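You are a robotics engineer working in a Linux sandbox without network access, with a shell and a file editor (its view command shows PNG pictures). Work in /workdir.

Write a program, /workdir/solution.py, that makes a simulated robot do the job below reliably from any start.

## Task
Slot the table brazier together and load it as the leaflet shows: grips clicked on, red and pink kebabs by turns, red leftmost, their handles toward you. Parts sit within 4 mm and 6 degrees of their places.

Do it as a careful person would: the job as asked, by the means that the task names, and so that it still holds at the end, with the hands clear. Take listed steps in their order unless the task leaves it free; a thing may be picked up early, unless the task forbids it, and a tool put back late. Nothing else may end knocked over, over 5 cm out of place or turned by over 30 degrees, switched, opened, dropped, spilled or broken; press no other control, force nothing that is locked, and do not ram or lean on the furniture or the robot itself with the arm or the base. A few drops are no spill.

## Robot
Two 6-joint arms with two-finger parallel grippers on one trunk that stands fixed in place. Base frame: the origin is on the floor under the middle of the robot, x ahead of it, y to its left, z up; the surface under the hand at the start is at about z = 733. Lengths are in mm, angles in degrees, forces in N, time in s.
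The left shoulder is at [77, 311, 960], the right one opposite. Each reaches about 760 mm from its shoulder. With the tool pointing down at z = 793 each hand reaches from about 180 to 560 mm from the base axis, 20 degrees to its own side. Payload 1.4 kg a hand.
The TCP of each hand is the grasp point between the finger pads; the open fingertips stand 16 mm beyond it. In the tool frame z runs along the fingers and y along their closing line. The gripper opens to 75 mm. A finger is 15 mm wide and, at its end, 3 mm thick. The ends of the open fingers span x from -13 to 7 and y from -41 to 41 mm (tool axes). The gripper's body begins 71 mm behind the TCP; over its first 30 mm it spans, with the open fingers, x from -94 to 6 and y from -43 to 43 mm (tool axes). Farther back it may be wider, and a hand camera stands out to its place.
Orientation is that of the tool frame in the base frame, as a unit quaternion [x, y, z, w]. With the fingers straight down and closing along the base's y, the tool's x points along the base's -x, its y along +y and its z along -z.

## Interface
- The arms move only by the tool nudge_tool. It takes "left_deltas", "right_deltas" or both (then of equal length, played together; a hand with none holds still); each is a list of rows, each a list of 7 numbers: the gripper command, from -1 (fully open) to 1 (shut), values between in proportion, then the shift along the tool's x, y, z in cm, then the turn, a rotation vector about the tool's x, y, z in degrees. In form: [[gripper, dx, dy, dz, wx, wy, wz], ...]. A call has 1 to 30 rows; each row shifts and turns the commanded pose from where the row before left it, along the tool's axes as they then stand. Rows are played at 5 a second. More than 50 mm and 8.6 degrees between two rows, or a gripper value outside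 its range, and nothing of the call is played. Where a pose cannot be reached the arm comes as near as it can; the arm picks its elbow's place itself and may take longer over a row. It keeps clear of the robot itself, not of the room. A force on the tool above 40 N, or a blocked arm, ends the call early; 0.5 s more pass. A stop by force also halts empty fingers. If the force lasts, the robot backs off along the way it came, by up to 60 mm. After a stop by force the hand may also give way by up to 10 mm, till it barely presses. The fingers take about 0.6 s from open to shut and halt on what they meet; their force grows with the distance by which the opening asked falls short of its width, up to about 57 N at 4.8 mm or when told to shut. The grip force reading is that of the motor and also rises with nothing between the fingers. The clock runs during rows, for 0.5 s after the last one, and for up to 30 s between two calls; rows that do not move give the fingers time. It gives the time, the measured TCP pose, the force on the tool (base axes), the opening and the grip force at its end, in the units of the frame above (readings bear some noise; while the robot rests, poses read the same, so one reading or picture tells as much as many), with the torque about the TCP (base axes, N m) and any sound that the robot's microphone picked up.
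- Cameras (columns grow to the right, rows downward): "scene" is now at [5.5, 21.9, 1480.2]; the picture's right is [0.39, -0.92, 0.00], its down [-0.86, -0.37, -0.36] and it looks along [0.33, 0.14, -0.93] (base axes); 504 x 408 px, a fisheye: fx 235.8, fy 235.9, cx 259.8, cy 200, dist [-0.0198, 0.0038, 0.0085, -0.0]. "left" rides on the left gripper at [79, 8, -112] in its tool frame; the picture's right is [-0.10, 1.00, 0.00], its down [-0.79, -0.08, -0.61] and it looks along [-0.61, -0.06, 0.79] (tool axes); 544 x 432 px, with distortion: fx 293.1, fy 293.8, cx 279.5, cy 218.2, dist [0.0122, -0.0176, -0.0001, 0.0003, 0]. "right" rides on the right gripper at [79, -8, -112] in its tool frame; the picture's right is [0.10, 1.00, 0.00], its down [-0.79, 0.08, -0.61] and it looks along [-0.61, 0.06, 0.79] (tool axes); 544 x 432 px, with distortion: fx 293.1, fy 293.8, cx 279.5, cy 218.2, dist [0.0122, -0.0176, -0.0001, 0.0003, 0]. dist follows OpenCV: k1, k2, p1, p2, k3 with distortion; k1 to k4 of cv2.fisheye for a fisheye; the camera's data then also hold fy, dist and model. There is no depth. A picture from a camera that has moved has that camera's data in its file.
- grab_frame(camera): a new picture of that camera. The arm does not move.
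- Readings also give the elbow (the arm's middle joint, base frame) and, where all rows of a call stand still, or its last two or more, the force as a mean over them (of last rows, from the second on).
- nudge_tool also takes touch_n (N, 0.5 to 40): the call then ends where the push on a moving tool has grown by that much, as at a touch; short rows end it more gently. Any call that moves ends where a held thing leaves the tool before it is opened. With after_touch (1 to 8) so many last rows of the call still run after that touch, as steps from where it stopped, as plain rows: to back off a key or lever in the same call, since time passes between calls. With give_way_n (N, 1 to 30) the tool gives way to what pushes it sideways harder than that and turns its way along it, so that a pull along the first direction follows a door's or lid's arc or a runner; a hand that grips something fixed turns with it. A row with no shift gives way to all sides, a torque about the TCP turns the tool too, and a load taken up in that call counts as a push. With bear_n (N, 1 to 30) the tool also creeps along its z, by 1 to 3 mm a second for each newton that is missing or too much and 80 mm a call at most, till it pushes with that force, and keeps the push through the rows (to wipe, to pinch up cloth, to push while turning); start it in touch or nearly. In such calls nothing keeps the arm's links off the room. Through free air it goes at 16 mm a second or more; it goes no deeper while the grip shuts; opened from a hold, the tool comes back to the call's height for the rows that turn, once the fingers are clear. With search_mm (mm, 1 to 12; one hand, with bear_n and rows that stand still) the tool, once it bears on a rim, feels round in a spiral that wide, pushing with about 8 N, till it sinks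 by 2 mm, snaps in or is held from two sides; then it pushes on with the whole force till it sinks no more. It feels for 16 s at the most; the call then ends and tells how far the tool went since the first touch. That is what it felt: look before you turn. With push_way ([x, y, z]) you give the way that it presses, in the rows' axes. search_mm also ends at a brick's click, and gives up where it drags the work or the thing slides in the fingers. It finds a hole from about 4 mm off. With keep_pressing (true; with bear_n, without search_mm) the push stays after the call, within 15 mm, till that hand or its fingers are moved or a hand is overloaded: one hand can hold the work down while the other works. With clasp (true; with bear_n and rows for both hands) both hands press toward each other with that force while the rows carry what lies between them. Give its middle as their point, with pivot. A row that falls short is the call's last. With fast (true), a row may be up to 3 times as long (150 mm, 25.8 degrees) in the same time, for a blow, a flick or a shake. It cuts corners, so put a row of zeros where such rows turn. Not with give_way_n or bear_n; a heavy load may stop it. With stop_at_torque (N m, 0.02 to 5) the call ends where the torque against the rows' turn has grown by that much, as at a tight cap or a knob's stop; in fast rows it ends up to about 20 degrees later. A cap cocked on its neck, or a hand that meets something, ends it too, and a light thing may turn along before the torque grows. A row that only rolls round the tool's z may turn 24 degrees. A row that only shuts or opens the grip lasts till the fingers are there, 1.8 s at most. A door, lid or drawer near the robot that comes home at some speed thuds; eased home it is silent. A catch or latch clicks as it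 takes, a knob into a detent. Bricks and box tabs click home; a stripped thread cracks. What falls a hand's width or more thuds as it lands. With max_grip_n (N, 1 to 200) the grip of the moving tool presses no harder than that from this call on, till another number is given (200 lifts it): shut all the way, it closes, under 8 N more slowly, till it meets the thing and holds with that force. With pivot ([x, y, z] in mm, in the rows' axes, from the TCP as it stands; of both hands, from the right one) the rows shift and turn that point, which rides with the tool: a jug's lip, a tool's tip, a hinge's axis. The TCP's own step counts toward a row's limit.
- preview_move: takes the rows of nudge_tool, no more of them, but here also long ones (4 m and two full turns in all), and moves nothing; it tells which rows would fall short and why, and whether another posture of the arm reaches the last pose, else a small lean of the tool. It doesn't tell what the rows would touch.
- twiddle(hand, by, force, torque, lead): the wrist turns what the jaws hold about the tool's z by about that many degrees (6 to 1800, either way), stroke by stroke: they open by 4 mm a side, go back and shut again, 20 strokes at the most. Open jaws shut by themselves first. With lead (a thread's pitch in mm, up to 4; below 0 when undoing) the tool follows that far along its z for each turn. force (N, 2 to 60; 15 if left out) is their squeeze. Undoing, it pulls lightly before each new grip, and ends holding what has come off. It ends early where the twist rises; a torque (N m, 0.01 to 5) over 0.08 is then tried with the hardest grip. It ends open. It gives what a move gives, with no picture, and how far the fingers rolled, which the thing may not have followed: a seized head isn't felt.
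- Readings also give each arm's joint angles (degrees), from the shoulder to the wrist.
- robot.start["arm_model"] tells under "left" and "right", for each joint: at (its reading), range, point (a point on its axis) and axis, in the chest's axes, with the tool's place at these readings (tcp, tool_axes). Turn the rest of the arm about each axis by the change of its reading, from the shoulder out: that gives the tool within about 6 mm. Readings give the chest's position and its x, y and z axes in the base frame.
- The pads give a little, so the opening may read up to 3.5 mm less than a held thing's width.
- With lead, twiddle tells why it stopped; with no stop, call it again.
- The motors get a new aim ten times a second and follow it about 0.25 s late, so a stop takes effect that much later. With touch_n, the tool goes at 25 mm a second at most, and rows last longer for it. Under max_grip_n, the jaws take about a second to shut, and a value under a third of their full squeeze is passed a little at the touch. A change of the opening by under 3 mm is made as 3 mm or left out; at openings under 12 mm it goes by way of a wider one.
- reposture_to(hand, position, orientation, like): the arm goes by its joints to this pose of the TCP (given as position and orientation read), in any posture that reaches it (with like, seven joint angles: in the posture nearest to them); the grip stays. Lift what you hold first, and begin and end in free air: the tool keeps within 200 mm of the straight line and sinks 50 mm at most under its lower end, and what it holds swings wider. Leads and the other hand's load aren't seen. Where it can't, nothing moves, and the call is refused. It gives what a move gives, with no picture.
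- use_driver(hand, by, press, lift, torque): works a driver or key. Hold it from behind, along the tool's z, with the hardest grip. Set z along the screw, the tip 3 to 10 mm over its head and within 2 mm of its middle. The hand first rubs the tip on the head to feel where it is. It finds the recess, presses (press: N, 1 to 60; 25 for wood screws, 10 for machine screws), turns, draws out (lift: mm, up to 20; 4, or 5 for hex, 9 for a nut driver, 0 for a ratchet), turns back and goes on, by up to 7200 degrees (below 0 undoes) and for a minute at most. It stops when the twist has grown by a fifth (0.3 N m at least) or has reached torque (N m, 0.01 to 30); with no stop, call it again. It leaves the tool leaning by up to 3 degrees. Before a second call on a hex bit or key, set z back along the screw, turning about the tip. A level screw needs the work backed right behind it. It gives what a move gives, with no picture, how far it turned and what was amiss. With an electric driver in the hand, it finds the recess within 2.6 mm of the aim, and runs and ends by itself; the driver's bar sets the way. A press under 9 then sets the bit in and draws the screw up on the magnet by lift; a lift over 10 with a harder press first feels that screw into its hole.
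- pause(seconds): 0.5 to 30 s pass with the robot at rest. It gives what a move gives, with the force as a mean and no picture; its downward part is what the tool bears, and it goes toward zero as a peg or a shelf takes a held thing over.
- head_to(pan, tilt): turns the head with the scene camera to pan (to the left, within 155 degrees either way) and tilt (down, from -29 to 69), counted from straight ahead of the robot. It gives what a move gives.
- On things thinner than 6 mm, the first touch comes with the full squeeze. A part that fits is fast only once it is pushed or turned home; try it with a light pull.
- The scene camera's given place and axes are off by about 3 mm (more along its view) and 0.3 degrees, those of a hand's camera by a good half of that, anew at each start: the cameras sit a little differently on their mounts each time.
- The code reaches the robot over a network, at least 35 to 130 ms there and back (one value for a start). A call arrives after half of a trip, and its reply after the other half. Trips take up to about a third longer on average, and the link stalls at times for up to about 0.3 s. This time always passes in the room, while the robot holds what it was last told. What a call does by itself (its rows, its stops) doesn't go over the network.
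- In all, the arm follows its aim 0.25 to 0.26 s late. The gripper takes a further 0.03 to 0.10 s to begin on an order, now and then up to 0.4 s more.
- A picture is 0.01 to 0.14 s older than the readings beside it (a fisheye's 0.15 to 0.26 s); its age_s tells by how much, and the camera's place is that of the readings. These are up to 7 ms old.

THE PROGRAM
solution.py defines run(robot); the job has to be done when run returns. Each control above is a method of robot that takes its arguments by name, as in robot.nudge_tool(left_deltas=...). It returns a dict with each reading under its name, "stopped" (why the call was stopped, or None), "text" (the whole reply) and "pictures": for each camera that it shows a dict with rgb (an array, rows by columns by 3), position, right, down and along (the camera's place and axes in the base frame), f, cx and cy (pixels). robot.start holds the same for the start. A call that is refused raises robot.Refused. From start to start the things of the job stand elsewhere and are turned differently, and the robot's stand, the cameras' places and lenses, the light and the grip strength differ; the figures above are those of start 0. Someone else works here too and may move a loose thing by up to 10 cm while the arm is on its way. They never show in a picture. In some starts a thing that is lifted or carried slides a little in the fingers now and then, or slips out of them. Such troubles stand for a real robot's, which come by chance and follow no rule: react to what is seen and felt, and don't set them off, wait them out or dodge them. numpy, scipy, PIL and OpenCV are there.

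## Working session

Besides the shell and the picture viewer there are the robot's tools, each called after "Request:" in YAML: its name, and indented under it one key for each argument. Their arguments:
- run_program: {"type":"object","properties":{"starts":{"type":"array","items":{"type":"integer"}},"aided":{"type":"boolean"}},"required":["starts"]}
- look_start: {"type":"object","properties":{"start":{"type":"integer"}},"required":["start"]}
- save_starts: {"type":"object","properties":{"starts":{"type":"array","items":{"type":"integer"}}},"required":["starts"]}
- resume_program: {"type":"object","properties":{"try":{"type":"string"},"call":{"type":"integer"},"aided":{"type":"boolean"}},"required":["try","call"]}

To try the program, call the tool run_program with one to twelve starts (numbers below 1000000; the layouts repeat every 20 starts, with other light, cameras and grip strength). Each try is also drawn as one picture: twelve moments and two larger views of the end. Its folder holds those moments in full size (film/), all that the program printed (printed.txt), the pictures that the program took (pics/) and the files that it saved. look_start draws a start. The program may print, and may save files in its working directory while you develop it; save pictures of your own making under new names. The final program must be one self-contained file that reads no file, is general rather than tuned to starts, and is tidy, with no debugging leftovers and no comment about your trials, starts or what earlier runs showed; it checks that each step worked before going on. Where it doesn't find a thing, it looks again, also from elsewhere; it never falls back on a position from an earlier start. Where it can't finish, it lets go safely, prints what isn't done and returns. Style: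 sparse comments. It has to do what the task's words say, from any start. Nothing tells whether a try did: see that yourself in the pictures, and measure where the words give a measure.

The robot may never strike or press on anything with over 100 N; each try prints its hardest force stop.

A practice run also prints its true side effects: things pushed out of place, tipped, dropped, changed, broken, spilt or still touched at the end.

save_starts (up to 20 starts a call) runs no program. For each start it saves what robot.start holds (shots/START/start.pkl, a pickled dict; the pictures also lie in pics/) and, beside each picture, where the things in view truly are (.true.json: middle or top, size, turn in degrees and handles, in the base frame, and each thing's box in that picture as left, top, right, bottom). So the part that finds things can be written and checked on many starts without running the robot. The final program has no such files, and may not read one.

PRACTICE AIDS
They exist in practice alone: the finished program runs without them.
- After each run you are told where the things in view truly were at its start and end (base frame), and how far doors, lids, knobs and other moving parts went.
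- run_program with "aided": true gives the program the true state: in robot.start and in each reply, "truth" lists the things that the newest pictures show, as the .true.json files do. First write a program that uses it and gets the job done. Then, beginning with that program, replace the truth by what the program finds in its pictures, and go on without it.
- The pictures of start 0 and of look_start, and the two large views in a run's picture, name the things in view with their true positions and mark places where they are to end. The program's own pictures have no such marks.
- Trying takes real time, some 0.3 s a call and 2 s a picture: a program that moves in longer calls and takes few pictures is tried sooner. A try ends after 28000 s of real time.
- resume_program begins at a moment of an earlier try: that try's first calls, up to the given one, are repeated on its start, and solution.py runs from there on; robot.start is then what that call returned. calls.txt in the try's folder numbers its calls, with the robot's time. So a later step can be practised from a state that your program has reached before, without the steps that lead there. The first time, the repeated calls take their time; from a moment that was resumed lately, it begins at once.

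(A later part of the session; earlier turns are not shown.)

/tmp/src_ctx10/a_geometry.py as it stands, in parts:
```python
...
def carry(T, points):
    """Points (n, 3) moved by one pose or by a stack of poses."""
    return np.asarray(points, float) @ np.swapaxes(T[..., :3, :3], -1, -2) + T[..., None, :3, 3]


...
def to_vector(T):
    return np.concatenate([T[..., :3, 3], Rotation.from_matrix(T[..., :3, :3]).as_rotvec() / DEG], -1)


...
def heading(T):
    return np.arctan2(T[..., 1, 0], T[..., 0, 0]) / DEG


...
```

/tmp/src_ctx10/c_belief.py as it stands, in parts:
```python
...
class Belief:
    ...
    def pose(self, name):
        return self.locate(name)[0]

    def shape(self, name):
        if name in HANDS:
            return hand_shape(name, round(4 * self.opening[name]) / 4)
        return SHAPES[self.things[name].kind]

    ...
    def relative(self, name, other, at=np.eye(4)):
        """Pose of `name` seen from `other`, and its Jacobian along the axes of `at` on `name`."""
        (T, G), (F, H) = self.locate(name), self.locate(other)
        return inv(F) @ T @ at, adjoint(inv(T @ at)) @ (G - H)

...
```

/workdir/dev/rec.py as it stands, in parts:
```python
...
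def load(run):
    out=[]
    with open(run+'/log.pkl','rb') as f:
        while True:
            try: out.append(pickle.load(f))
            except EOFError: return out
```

View /workdir/v/o.png

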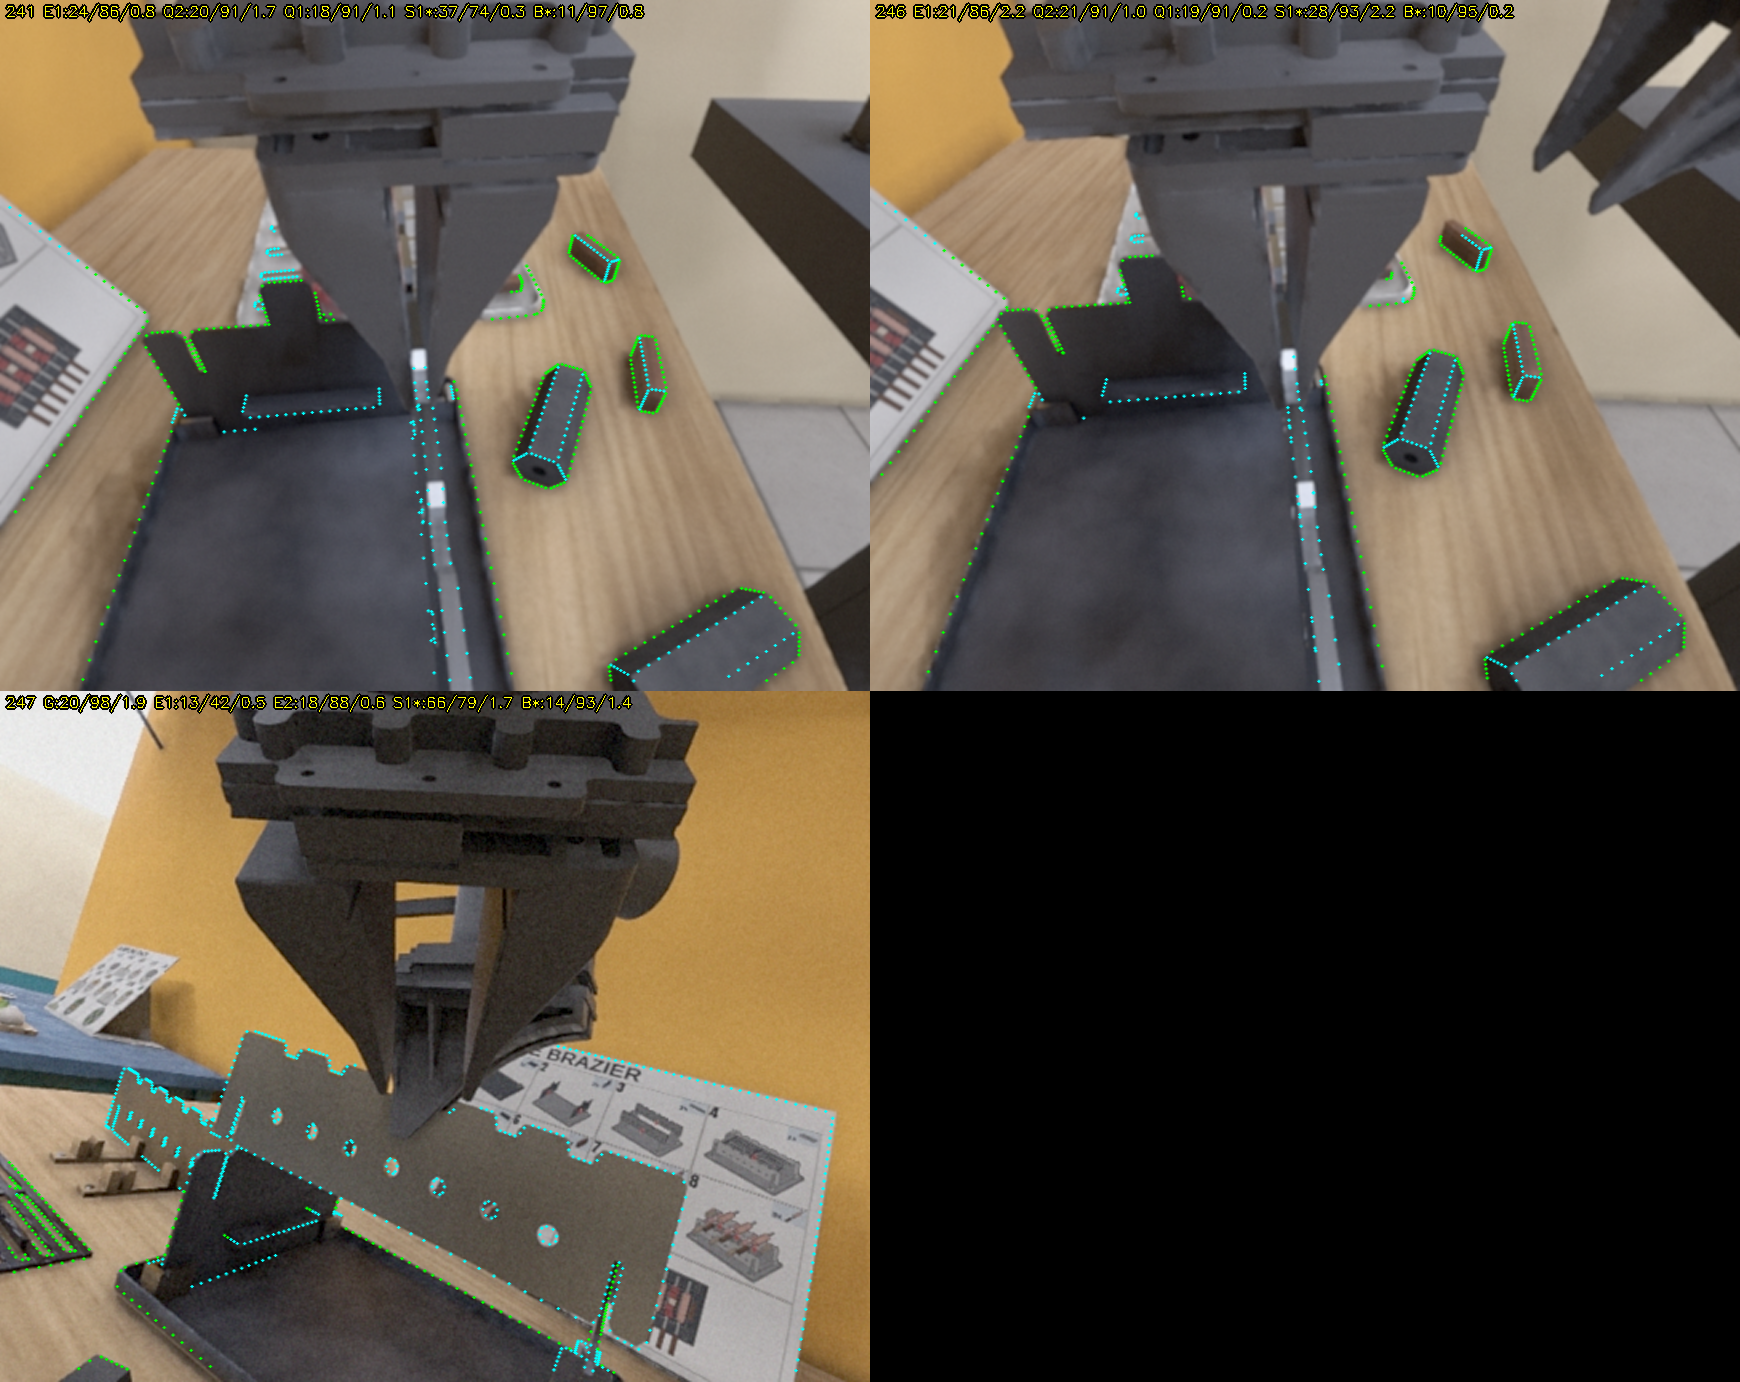

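```bash
cd /workdir/dev; cat rec.py show.py; ls ../runs/043_start56 | head -30; cat ../src/d_vision.py
```

```text
import pickle,copy,os,time
class Recorder:
    "wraps the robot; logs calls and replies"
    def __init__(s,robot):
        s.r=robot; s.start=robot.start; s.Refused=robot.Refused; s.n=0; s.npic=0; s.f=open('log.pkl','ab'); s.truth=robot.start.get('truth')
        s.dump('start',{},robot.start)
    def dump(s,name,kw,r):
        r=dict(r); r['pictures']={c:{k:v for k,v in p.items() if k!='rgb'} for c,p in (r.get('pictures') or {}).items()}
        pickle.dump((s.n,name,kw,r),s.f); s.f.flush()
    def __getattr__(s,name):
        f=getattr(s.r,name)
        def g(**kw):
            s.n+=1; r=f(**kw); s.dump(name,kw,r)
            if r.get('truth') is not None: s.truth=r['truth']
            return r
        return g
def load(run):
    out=[]
    with open(run+'/log.pkl','rb') as f:
        while True:
            try: out.append(pickle.load(f))
            except EOFError: return out
# show.py RUN n1 n2 ... [-s scale] [-c cols] [-b (prior)] [-r raw]
from draw import *
import pickle,sys,glob
a=sys.argv[1:]; opt=lambda k,d:(type(d)(a.pop(a.index(k)+1)),a.remove(k))[0] if k in a else d
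sc=opt('-s',1.0); cols=opt('-c',3); crop=opt('-x',''); flags=[x for x in a if x[0]=='-']; a=[x for x in a if x[0]!='-']
run=sorted(glob.glob(f'/workdir/runs/*{a[0]}*'))[-1]; ims=[]
for n in a[1:]:
    c,p,b0,B,txt=pickle.load(open(f'{run}/obs/{n}.pk','rb'))
    if '-b' in flags: B=pickle.loads(b0)
    if '-r' in flags: B.things={'x':SimpleNamespace(kind='grip',parent=None,local=np.eye(4))}; B.renew(('x',),[1]*6)
    ims.append(overlay(B,View(c,p),list(B.things),scale=sc,text=f'{n} {txt}',crop=[int(x) for x in crop.split(',')] if crop else None))
sheet(ims,min(cols,len(ims)),'/workdir/v/o.png')
calls.txt
ck0.pk
ck105.pk
ck113.pk
ck121.pk
ck136.pk
ck151.pk
ck164.pk
ck181.pk
ck202.pk
ck217.pk
ck230.pk
ck239.pk
ck281.pk
ck40.pk
ck61.pk
ck77.pk
ck97.pk
dev.log
film
film.png
log.pkl
obs
pics
printed.txt
solution.py
from c_belief import *  # DEV


# ---------------------------------------------------------------- vision

TO_RGB = np.array([[1, 1, 1], [2 / 3, -1 / 3, -1 / 3], [1 / 3, 1 / 3, -2 / 3]])
TO_COLOUR = np.linalg.inv(TO_RGB)
# Brightness, hue and saturation, weighted so that shadows count for little.
METRIC = np.array([[0.8, 0, 0], [0, 4.5, 0.8], [0, -2.25, 1.6]])
TO_FEATURE = (TO_COLOUR @ METRIC).astype(np.float32)


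def sample(image, uv):
    flat = np.asarray(uv, np.float32).reshape(-1, 2)
    maps = np.pad(flat, ((0, -len(flat) % 1024), (0, 0))).reshape(-1, 1024, 2)
    out = cv2.remap(image, maps, None, cv2.INTER_LINEAR, borderMode=cv2.BORDER_REPLICATE)
    return out.reshape(-1, *image.shape[2:])[:len(flat)].reshape(uv.shape[:-1] + image.shape[2:])


class View:
    """One picture with its lens."""

    def __init__(self, camera, picture):
        self.camera, self.key = camera, (camera, "mount")
        self.rgb = np.ascontiguousarray(picture["rgb"], np.float32)
        self.log = np.log(self.rgb + 8)
        self.features = self.log @ TO_FEATURE
        self.size = np.array(self.rgb.shape[1::-1])
        self.focal = np.array([picture["f"], picture.get("fy", picture["f"])], float)
        self.centre = np.array([picture["cx"], picture["cy"]], float)
        self.dist = np.r_[picture.get("dist", []), np.zeros(5)]
        self.fisheye = "fish" in str(picture.get("model"))

    def project(self, X):
        """Pixels of points given in the camera's frame."""
        k = self.dist
        if self.fisheye:
            r = np.maximum(norm(X[..., :2]), 1e-6)
            t = np.minimum(np.arctan2(r, X[..., 2]), 1.5)
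            xy = X[..., :2] * (t * (1 + k[0] * t ** 2 + k[1] * t ** 4 + k[2] * t ** 6 + k[3] * t ** 8) / r)[..., None]
        else:
            x, y = np.moveaxis(np.clip(X[..., :2] / np.maximum(X[..., 2:], 1e-3), -50, 50), -1, 0)
            r = np.minimum(x * x + y * y, 2)
            f = 1 + k[0] * r + k[1] * r ** 2 + k[4] * r ** 3
            xy = np.stack([x * f + 2 * k[2] * x * y + k[3] * (r + 2 * x * x),
                           y * f + 2 * k[3] * x * y + k[2] * (r + 2 * y * y)], -1)
        return xy * self.focal + self.centre

    def inside(self, uv, border=5):
        return ((uv > border) & (uv < self.size - 1 - border)).all(-1)


def cast(belief, camera, eye, points, skip=(), grow=1.5):
    """For rays from the eye through the points: where each enters and leaves each solid (1 is the point)."""
    names = [n for n in list(belief.things) + list(HANDS) if n not in skip]
    S = belief.solids(names)
    pad = np.repeat(np.where(np.isin(S.owners, HANDS), grow, -0.3), S.counts)
    room = (pad - S.planes @ np.r_[eye, 1]).astype(np.float32)
    slope = (points - eye).astype(np.float32) @ S.planes[:, :3].T.astype(np.float32)
    t = room / np.where(np.abs(slope) < 1e-6, np.float32(1e-6), slope)
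    enter = np.maximum.reduceat(np.where(slope <= -1e-6, t, np.float32(-1e6)), S.starts, 1)
    leave = np.minimum.reduceat(np.where(slope > -1e-6, t, np.float32(1e6)), S.starts, 1)
    hit = (enter < leave) & (leave > 0)
    if camera in HANDS:
        hit[:, np.flatnonzero(S.owners == camera)[belief.shape(camera).body:]] = False
    return np.where(hit, enter, np.inf), leave, S


def behind_arms(belief, camera, eye, points):
    balls = np.vstack([arm_spheres(hand, belief.pose(hand)) for hand in HANDS if hand != camera]) - eye
    rays = unit(points - eye)
    along = np.clip(rays @ balls.T, 0, norm(points - eye)[:, None])
    return (norm(along[..., None] * rays[:, None] - balls) < np.resize(ARM_RADII, len(balls))).any(1)


def visible_edges(belief, view, names):
    """Points on the things' edges that the camera should see, with the contrast expected across each."""
    if not names:
        return None
    C = belief.pose(view.key)
    eye, rows = C[:3, 3], []
    for k, name in enumerate(names):
        T, s = belief.pose(name), belief.shape(name).samples
        X = carry(T, s[:, :3])
        along, n1, n2 = (s[:, i:i + 3] @ T[:3, :3].T for i in (3, 6, 9))
        ray, scale = unit(eye - X), view.focal[0] / norm(eye - X)
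        f1, f2 = (n1 * ray).sum(1), (n2 * ray).sum(1)
        crease = (f1 > 0) & (f2 > 0)
        keep = np.where(crease, np.minimum(f1 * s[:, 12], f2 * s[:, 13]) * scale > 3, np.maximum(f1, f2) > 0)
        keep &= view.inside(view.project(carry(inv(C), X))) & (np.abs((along * ray).sum(1)) < 0.97)
        rows.append(np.c_[s, X, along, n1 + n2, scale, crease, np.full(len(s), k)][keep])
    rows = np.vstack(rows)
    if not len(rows):
        return None
    X, owner = rows[:, 17:20], rows[:, 28].astype(int)
    enter, leave, S = cast(belief, view.camera, eye, X)
    depth = norm(X - eye)[:, None]
    own = S.owners == np.array(names)[owner][:, None]
    ahead = (enter - 1) * depth < -1.0
    blocking = ahead & ~(own & (((1 - leave) * depth < 1) & ((leave - enter) * depth < 8)
                                | np.isin(S.owners, HANDS)))
    behind = np.where(ahead | (own & ((enter - 1) * depth < 5)), np.inf, enter)
    to_table = (TABLE - eye[2]) / np.minimum(X[:, 2] - eye[2], -1e-6)
    foot = eye + (X - eye) * to_table[:, None]
    ground = np.where((np.abs(foot[:, 0] - 530) < 320) & (np.abs(foot[:, 1]) < 650), WOOD, ANY)
    backdrop = np.where(behind.min(1) < to_table, S.colours[behind.argmin(1)], ground)
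    colour = rows[:, 15].astype(int)
    contrast = (COLOURS[backdrop] - COLOURS[colour]) @ METRIC
    contrast[(rows[:, 27] > 0) | (backdrop == ANY) | (colour == ANY) | (norm(contrast) < 0.4)] = 0
    keep = ~blocking.any(1) & ~behind_arms(belief, view.camera, eye, X)
    if not keep.any():
        return None
    rows, X, owner = rows[keep], X[keep], owner[keep]
    uv = view.project(carry(inv(C), X))
    tangent = view.project(carry(inv(C), X + rows[:, 20:23])) - uv
    across = unit(tangent)[:, ::-1] * (1, -1)
    across *= np.where(((view.project(carry(inv(C), X + rows[:, 23:26])) - uv) * across).sum(1) < 0, -1, 1)[:, None]
    pixels = norm(tangent) * rows[:, 14]
    line = np.unique(owner * 10000 + rows[:, 16], return_inverse=True)[1]
    length = np.bincount(line, pixels)[line]
    count = pixels / length * np.minimum(length / 10, np.sqrt(length / 10))
    return SimpleNamespace(names=names, owner=owner, local=rows[:, :3], across=across, contrast=contrast[keep],
                           count=count, sigma=np.hypot(0.4, rows[:, 16] % 1 * 10 * rows[:, 26]), line=rows[:, 16], uv=uv)


def linearise(belief, view, E, basis):
    """Pixels of the edge points, and their derivatives along the columns of a basis of the state."""
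    C, camera = belief.locate(view.key)
    uv, D = np.zeros((len(E.owner), 2)), np.zeros((len(E.owner), 2, basis.shape[1]))
    for k, name in enumerate(E.names):
        mine = E.owner == k
        if mine.any():
            T, G = belief.locate(name)
            X = carry(inv(C) @ T, E.local[mine])
            twist = adjoint(inv(C)) @ (G - camera) @ basis
            uv[mine] = view.project(X)
            lens = np.stack([view.project(X + 0.1 * e) - uv[mine] for e in np.eye(3)], -1) * 10
            D[mine] = lens @ (twist[:3] + DEG * np.cross(twist[3:].T, X[:, None]).transpose(0, 2, 1))
    return uv, D


def rough_matches(view, E, uv, D):
    """Annealed random search for steps that lay the edges on the picture's; the best few that differ."""
    rng = np.random.default_rng(0)
    _, reach, axes = np.linalg.svd(D.reshape(-1, D.shape[2]) / np.sqrt(len(uv)), full_matrices=False)
    if reach[0] < 1.0:
        return np.zeros((1, D.shape[2]))
    axes, reach = axes[reach > 0.5][:8], reach[reach > 0.5][:8]
    weight = E.count * np.where(norm(E.contrast) > 0, 1, 0.6)
    pick = np.searchsorted(np.cumsum(weight), (np.arange(200) + 0.5) * weight.sum() / 200)
    pick, times = np.unique(pick, return_counts=True)
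    weight = times / 200 * min(weight.sum(), 40) * 1.5
    move = (D[pick] @ axes.T).astype(np.float32).reshape(-1, len(axes))
    signed, way = norm(E.contrast[pick]) > 0, (unit(E.contrast[pick]) / 0.35).astype(np.float32)
    scale = float(np.clip(reach[0] / 3, 1.3, 7))
    z = rng.normal(size=(int(np.clip(60 * np.prod(1 + reach / scale), 400, 9000)), len(axes))) * 1.25
    z[0] = 0
    while True:
        soft = cv2.GaussianBlur(view.features, (0, 0), scale * 0.55)
        at = uv[pick].astype(np.float32) + (z.astype(np.float32) @ move.T).reshape(len(z), -1, 2)
        off = (E.across[pick] * scale).astype(np.float32)
        step = sample(soft, at + off) - sample(soft, at - off)
        fit = np.tanh(np.where(signed, np.einsum("pnc,nc->pn", step, way),
                               np.sqrt(np.einsum("pnc,pnc->pn", step, step)) / 0.35))
        z = z[np.argsort(0.35 * (z ** 2).sum(1) - fit @ weight)]
        best = []
        while len(z) and len(best) < 30:
            best.append(z[0])
            z = z[norm((z - z[0]) * reach) > (2.0 if scale == 1 else 0.8 * scale)]
        if scale == 1:
            return np.array(best[:4]) @ axes
        scale = max(scale / 1.45, 1)
        z = np.repeat(best, 8 + 120 // np.arange(2, len(best) + 2), 0)
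        z = np.vstack([best, z + rng.normal(size=z.shape) * np.minimum(scale / reach / 2, 0.6)])


def find_peaks(view, E, uv):
    """Offsets and strengths of the picture's edges across each model edge."""
    t = np.arange(-6, 6.01, 0.5)
    along = E.across[:, ::-1] * (1, -1)
    at = uv[:, None] + t[:, None] * E.across[:, None]
    profile = sum(sample(view.rgb, at + s * along[:, None]) for s in (-1.5, -0.5, 0.5, 1.5)) / 4
    slope = (profile[:, 3:] - profile[:, :-3]) / (profile.mean(1, keepdims=True) + 12) @ TO_FEATURE
    signed = (norm(E.contrast) > 0)[:, None]
    r = np.where(signed, (slope * unit(E.contrast)[:, None]).sum(2), norm(slope))
    a, b, c = r[:, :-2], r[:, 1:-1], r[:, 2:]
    offset = t[1:-4] + 0.75 + 0.25 * (a - c) / np.minimum(a - 2 * b + c, -1e-6)
    strength = np.clip((b - np.where(signed, 0.04, 0.07)) / np.maximum(0.15, 0.7 * b.max(1, keepdims=True)), 0, 1)
    peak = (b > a) & (b >= c)
    return np.where(peak, offset, 99), np.where(peak, strength, 0)


def refine(belief, view, E, start, basis, z):
    """Robust least squares from one rough match."""
    for widths in ((1.8, 1.5, 1.3), (1.3, 1.1, 1.0), (1.0, 0.9, 0.9)):
        belief.x = start + basis @ z
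        if widths[0] > 1.5:
            E = visible_edges(belief, view, E.names) or E
        uv, D = linearise(belief, view, E, basis)
        J = np.einsum("nk,nkr->nr", E.across, D)
        offset, strength = find_peaks(view, E, uv)
        origin, index = z, np.arange(len(uv))
        for width in widths:
            miss = offset - (J @ (z - origin))[:, None]
            match = strength / (1 + (miss / (width * E.sigma[:, None] / 0.6)) ** 2) ** 2
            best = match.argmax(1)
            weight = match[index, best] * E.count / E.sigma ** 2
            information = np.eye(len(z)) + (J.T * weight) @ J
            z = np.linalg.solve(information, (J.T * weight) @ (offset[index, best] + J @ origin))
    agree = (np.minimum(2 * strength, 1) * (np.abs(miss) < 2 * E.sigma[:, None])).max(1)
    share = E.count * np.where(norm(E.contrast) > 0, 1, 0.5)
    close = (agree + match[index, best]) @ share / share.sum() / 2
    return SimpleNamespace(z=z, spread=np.linalg.inv(information), seen=E.count.sum(), close=close,
                           quality=agree @ share / share.sum())


def fit(belief, view, names, least=0.55):
    """Lays the things' edges on the picture and updates the belief if they agree."""
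    E = visible_edges(belief, view, names)
    if E is None or E.count.sum() < 3:
        return SimpleNamespace(ok=False, moved=False, seen=0.0, quality=0.0, step=0.0)
    H = np.vstack([belief.relative(name, view.key)[1] for name in names])
    variance, axes = np.linalg.eigh(H @ belief.P @ H.T)
    basis = belief.P @ H.T @ (axes[:, variance > 1e-6] / np.sqrt(variance[variance > 1e-6]))
    start, seen = belief.x.copy(), E.count.sum()
    modes = [refine(belief, view, E, start, basis, z) for z in rough_matches(view, E, *linearise(belief, view, E, basis))]
    score = np.array([min(10 + 1.5 * seen, 70) * m.close * min(m.seen / seen, 1) ** 0.3 - m.z @ m.z / 2 for m in modes])
    best, odds = modes[score.argmax()], np.exp(score - score.max())
    best.step, best.moved = norm(best.z), False
    best.ok = best.quality > least and best.step < 6.5
    belief.x = start + basis @ best.z * best.ok
    if best.ok:
        doubt = sum(p * np.outer(m.z - best.z, m.z - best.z) for p, m in zip(odds / odds.sum(), modes))
        belief.P -= basis @ (np.eye(len(best.z)) - best.spread - doubt) @ basis.T
    return best


def track(belief, view, name, slack=None):
    """Fits a thing where it is believed to be and, if that agrees badly, with more freedom."""
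    before = belief.x.copy(), belief.P.copy()
    tight = fit(belief, view, [name])
    if slack is None or tight.seen < 8 or tight.quality > 0.78:
        return tight
    after = belief.x, belief.P
    belief.x, belief.P = before
    belief.loosen(name, *slack)
    loose = fit(belief, view, [name])
    if loose.ok and loose.quality > tight.quality + 0.1 and loose.seen > 0.6 * tight.seen:
        loose.moved = True
        return loose
    belief.x, belief.P = after
    return tight
```

```bash
cd /workdir/dev; cat > t43.py <<'EOF'
# truth of things per picture, and belief's
from hook import *
from rec import load
import glob
run=glob.glob(f'/workdir/runs/{sys.argv[1]}*')[0]; lo,hi=int(sys.argv[2]),int(sys.argv[3]); key=sys.argv[4:]
for n,name,kw,r in load(run):
    if lo<=n<=hi and r.get('truth') and name=='grab_frame':
        print(n,kw['camera'],[(t['centre'],t['yaw'],t['tilt']) for t in r['truth'] if any(k in t['name'] for k in key)])
        if os.path.exists(f'{run}/obs/{n}.pk'):
            c,p,b0,B,txt=pickle.load(open(f'{run}/obs/{n}.pk','rb'))
            for m in B.things:
                if any(k in m for k in key):
                    T=B.pose(m); print('     ',m,carry(T,[B.shape(m).middle])[0],round(heading(T),1),'tilt',(T[:2,2]/DEG), to_vector(B.relative(m,B.things[m].parent)[0]) if B.things[m].parent else '')
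EOF
python3 t43.py 043_start56 235 250 side end
```

```text
239 left [([486.0, 179.0, 804.0], 10.0, 0), ([441.0, 381.0, 821.0], -90.0, 0), ([527.0, -62.0, 804.0], -170.0, 0), ([495.0, 380.0, 776.0], -90.0, 0)]
      side_plate1 [442.8 379.6 822.5] -90.1 tilt [0.3 0.2] [  8.1   0.7  59.3 178.8   0.2 -14.4]
      side_plate2 [496.9 379.4 777.1] -89.9 tilt [0.2 0.1] 
      end_plate2 [489.1 178.  803.5] 9.8 tilt [0.  0.1] [-121.8   -0.4    8.5   -0.1   -0.1   90. ]
      end_plate1 [530.6 -62.5 803.1] 9.8 tilt [-0.1  0. ] [122.2  -0.5   7.9   0.1  -0.1  90. ]
241 left [([486.0, 179.0, 804.0], 10.0, 0), ([443.0, 48.0, 896.0], 100.0, 0), ([527.0, -62.0, 804.0], -170.0, 0), ([495.0, 380.0, 776.0], -90.0, 0)]
      side_plate1 [446.   47.5 897.9] 99.8 tilt [-0.3 -0.3] [  8.2   0.8  59.2 178.8   0.2 -14.6]
      side_plate2 [496.9 379.4 777.1] -89.9 tilt [0.2 0.1] 
      end_plate2 [489.1 178.  803.5] 9.8 tilt [0.  0.1] [-121.8   -0.4    8.5   -0.1   -0.1   90. ]
      end_plate1 [530.6 -62.5 803.1] 9.9 tilt [-0.1 -0.1] [122.1  -0.4   7.9   0.1  -0.   90. ]
246 left [([486.0, 179.0, 804.0], 10.0, 0), ([442.0, 47.0, 879.0], 100.0, 1), ([527.0, -62.0, 804.0], -170.0, 0), ([495.0, 380.0, 776.0], -90.0, 0)]
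      side_plate1 [443.7  49.2 882.5] 100.1 tilt [ 3.2 -0.1] [  10.7   -2.7   57.5 -176.9    0.7   15.4]
      side_plate2 [496.9 379.4 777.1] -89.9 tilt [0.2 0.1] 
      end_plate2 [489.1 178.  803.5] 9.8 tilt [0.  0.1] [-121.8   -0.5    8.5   -0.1   -0.1   90. ]
      end_plate1 [530.7 -62.5 803.1] 9.9 tilt [-0.1 -0.1] [122.1  -0.4   7.9   0.2   0.   90.1]
247 right [([486.0, 179.0, 804.0], 10.0, 0), ([442.0, 47.0, 879.0], 100.0, 1), ([527.0, -62.0, 804.0], -170.0, 0), ([495.0, 380.0, 776.0], -90.0, 0)]
      side_plate1 [444.3  45.5 880.3] 100.0 tilt [3.  0.3] [   7.    -2.7   60.3 -177.1    0.7   14.8]
      side_plate2 [496.9 379.4 777.1] -89.9 tilt [0.2 0.1] 
      end_plate2 [489.1 178.1 803.3] 9.8 tilt [-0.   0.1] [-121.8   -0.4    8.3   -0.1   -0.1   90. ]
      end_plate1 [530.7 -62.5 803.1] 9.9 tilt [-0.  -0.1] [122.1  -0.3   7.9   0.1   0.   90.1]
```

```bash
cd /workdir/dev; python3 lg.py 043_start31 | grep -n -A14 -B14 "r3 " | cut -c1-200 | sed -n 1,70p; python3 lg.py 043_start34 | awk '/choose.*red_kebab2/{f=1} f{print; if(++n>40)exit}' | cut -c1-200
```

```text
137-  press 18 [508.4 -26.3 871.8 -13.2 149. 3.4] [-0.9 -0.4 -0.1] [-5.1, -3.0, 13.8]
138-  press 0.0 [504.3 -26.1 866.1 -13.7 149.8 3.1] [-2.8 0.4 -2. ] [-1.0, 0.8, 20.6]
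139-  placed [-0.6 0.3 -0.1 -0.1 -0.2 0.2]
140-CK 351 g1 clock 578 t=633
141-  choose ('left', 'red_kebab3') flat [-128.2 0. 5.1 0. 148. 0. ] 3.1
142-  at grasp [-0. -0.5 -0.2]
143-  closed 15.0 [-1.9 1.6 0.1 -0.2 -0.2 -0.2]
144-  in hand 15.0 [0.4 -0.1 0.3 0.1 -0.8 0.3]
145-CK 362 g1 clock 597 t=648
146-  put red_kebab3 left ('red_kebab', 0) [0.8]
147-  blind [0.3 -0.3 13.7 0.2 0.2 0.1]
148-  mouth [0.3 -0.3 14.1 0.5 0.1 0.1] [0.6 0.6 0.4 1.3 0.2 0.2]
149-  down [3.2 -0.5 -0.2 -0.1 -0.7 0.2] [3.4 -0.5 1.5]
150-  placed [3.4 0.1 0.7 1. 0. 0.2]
151:CK 373 r3 clock 618 t=675
152-  choose ('left', 'red_kebab3') flat [-125.7 0. 5. 0. 172. 0. ] 1.7
153-  at grasp [-0. -0.6 -1.1]
154-  closed 15.0 [-0.9 0.7 -1.4 0.1 -0.4 -0.3]
155-  in hand 15.0 [-0.9 -0.1 -1.3 0. -0.4 0. ]
156-CK 382 g1 clock 634 t=689
157-  put red_kebab3 left ('red_kebab', 0) [0.2]
158-  blind [-1.1 1.3 14.5 0.1 0.2 -0.1]
159-  mouth [-0.9 0.9 15.2 0.1 -0. -0.2] [0.5 0.5 0.7 0.4 0.4 0.2]
160-  down [1.8 0.2 -1.8 -0. -0.1 0.1] [1.8 0.4 1. ]
161-  placed [1.4 0.4 0.1 0.2 -0. -0.1]
162:CK 396 r3 clock 651 t=712
163-  choose ('right', 'red_kebab2') flat [-114.3 0. 5.1 0. 156. 0. ] 1.4
164-  at grasp [1.2 -0.3 0.4]
165-  closed 15.0 [1.9 -0. -0.9 -0.3 0.4 -0.3]
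166-  in hand 15.0 [2.2 0. -0.6 -0. 0.6 -0. ]
167:CK 405 r3 clock 666 t=724
168-  put red_kebab2 right ('red_kebab', 1) [0.8]
169-  blind [-0.1 0.5 17.6 -0.1 -0.1 -0.1]
170-  mouth [0.5 -0.5 18.7 -0. -0.3 -0.4] [0.4 0.4 0.5 0.5 0.2 0.2]
171-  down [1.1 -0.7 -0.9 -0.3 -0.1 0.2] [1.3 -0.8 1.9]
172-  placed [0.7 -0.8 0.2 -0. 0.2 0.2]
173-CK 417 r2 clock 685 t=749
174-  choose ('right', 'red_kebab1') flat [-113.5 0. 5.2 0. 164. 0. ] 0.8
175-  at grasp [-0.8 -0.8 -1. ]
176-  closed 15.0 [-1. 1.3 -1.9 -0.1 0.1 -0. ]
177-  in hand 15.0 [-0.6 0. -1.5 0. 0.5 -0.1]
178-CK 428 r2 clock 703 t=764
179-  put red_kebab1 right ('red_kebab', 2) [0.5]
180-  blind [-0. -1.8 18.2 0.1 -0.4 -0.3]
181-  mouth [-1.8 -1.6 18.7 0.1 -0.5 -0.2] [0.4 0.5 0.4 0.4 0.2 0.2]
  choose ('left', 'red_kebab2') flat [-128. 0. 4.7 0. 148. 0. ] 2.6
  at grasp [-0.3 0.2 -1. ]
  closed 14.7 [-1. 0.7 -1.1 -0.3 0.1 0. ]
  in hand 14.7 [-2. 0.1 -0.9 0. -0.7 0.2]
CK 330 g1 clock 532 t=587
  put red_kebab2 left ('red_kebab', 0) [0.8]
  blind [-0.8 -1. 13.9 0.1 0.4 -0.3]
  mouth [0.1 -1. 13.9 0.1 0.4 -0.4] [0.5 0.6 0.6 0.5 0.3 0.2]
  down [3.7 -1. 0.2 -0. -0.7 0.2] [3.9 -0.9 1.8]
  placed [3.9 -0.1 0.4 -0.2 -0.2 0.2]
CK 341 r2 clock 551 t=613
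  choose ('left', 'red_kebab2') flat [-125.7 0. 5. 0. 172. 0. ] 1.7
  at grasp [-0.1 0.1 0.2]
  closed 14.7 [-0. -0.3 -0.6 -0. -0.1 -0. ]
  in hand 14.7 [-0.6 -0. -0.4 0. 0.3 0.1]
CK 350 g1 clock 566 t=627
  put red_kebab2 left ('red_kebab', 0) [0.2]
  blind [-0.4 0.9 14.8 0.2 0.1 0.2]
  mouth [0.9 0.6 15.8 0. -0.4 -0. ] [0.4 0.6 1. 0.4 0.5 0.3]
  down [-0.1 -1.9 -0.5 -0.2 -0.4 -0.3] [0.1 -1.3 1.7]
  placed [0.2 -0.6 0.1 -0.1 -0.1 -0.1]
CK 363 r2 clock 585 t=652
  choose ('right', 'red_kebab3') flat [-114.3 0. 5.1 0. 156. 0. ] 1.4
  at grasp [0.6 -1.3 0.7]
  closed 14.7 [0.7 0.5 -0.2 0.4 0.1 0.3]
  in hand 14.7 [1. 0. 0.1 0. 0.5 0. ]
CK 373 r2 clock 602 t=666
  put red_kebab3 right ('red_kebab', 1) [0.8]
  blind [0. -0.1 14.5 -0.2 0.2 0.1]
  mouth [0.1 -0.7 14.9 -0.3 0.1 -0.2] [0.5 0.5 0.5 0.5 0.3 0.2]
  down [1. -0.4 -0.5 0.3 -0.2 -0.3] [1. 0.1 2.1]
  placed [0.7 -0.1 -0.1 -0.3 -0.1 -0.1]
CK 384 r3 clock 620 t=688
  choose ('right', 'red_kebab1') flat [-112.7 0. 5. 0. 172. 0. ] 0.6
  at grasp [-0.4 0.1 -0.1]
  closed 14.7 [-0.4 -0.2 -0. -0.2 -0.1 0. ]
  in hand 14.7 [0.1 0. 0.4 -0. 0.1 -0. ]
CK 393 r3 clock 635 t=701
  put red_kebab1 right ('red_kebab', 2) [0.5]
  blind [-1.8 -1. 14.5 -0.2 0.4 -0.2]
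  mouth [-1.7 -1. 13.8 -0.1 0.6 -0.1] [0.3 0.5 0.3 0.4 0.2 0.2]Exception ignored on flushing sys.stdout:
BrokenPipeError: [Errno 32] Broken pipe
```

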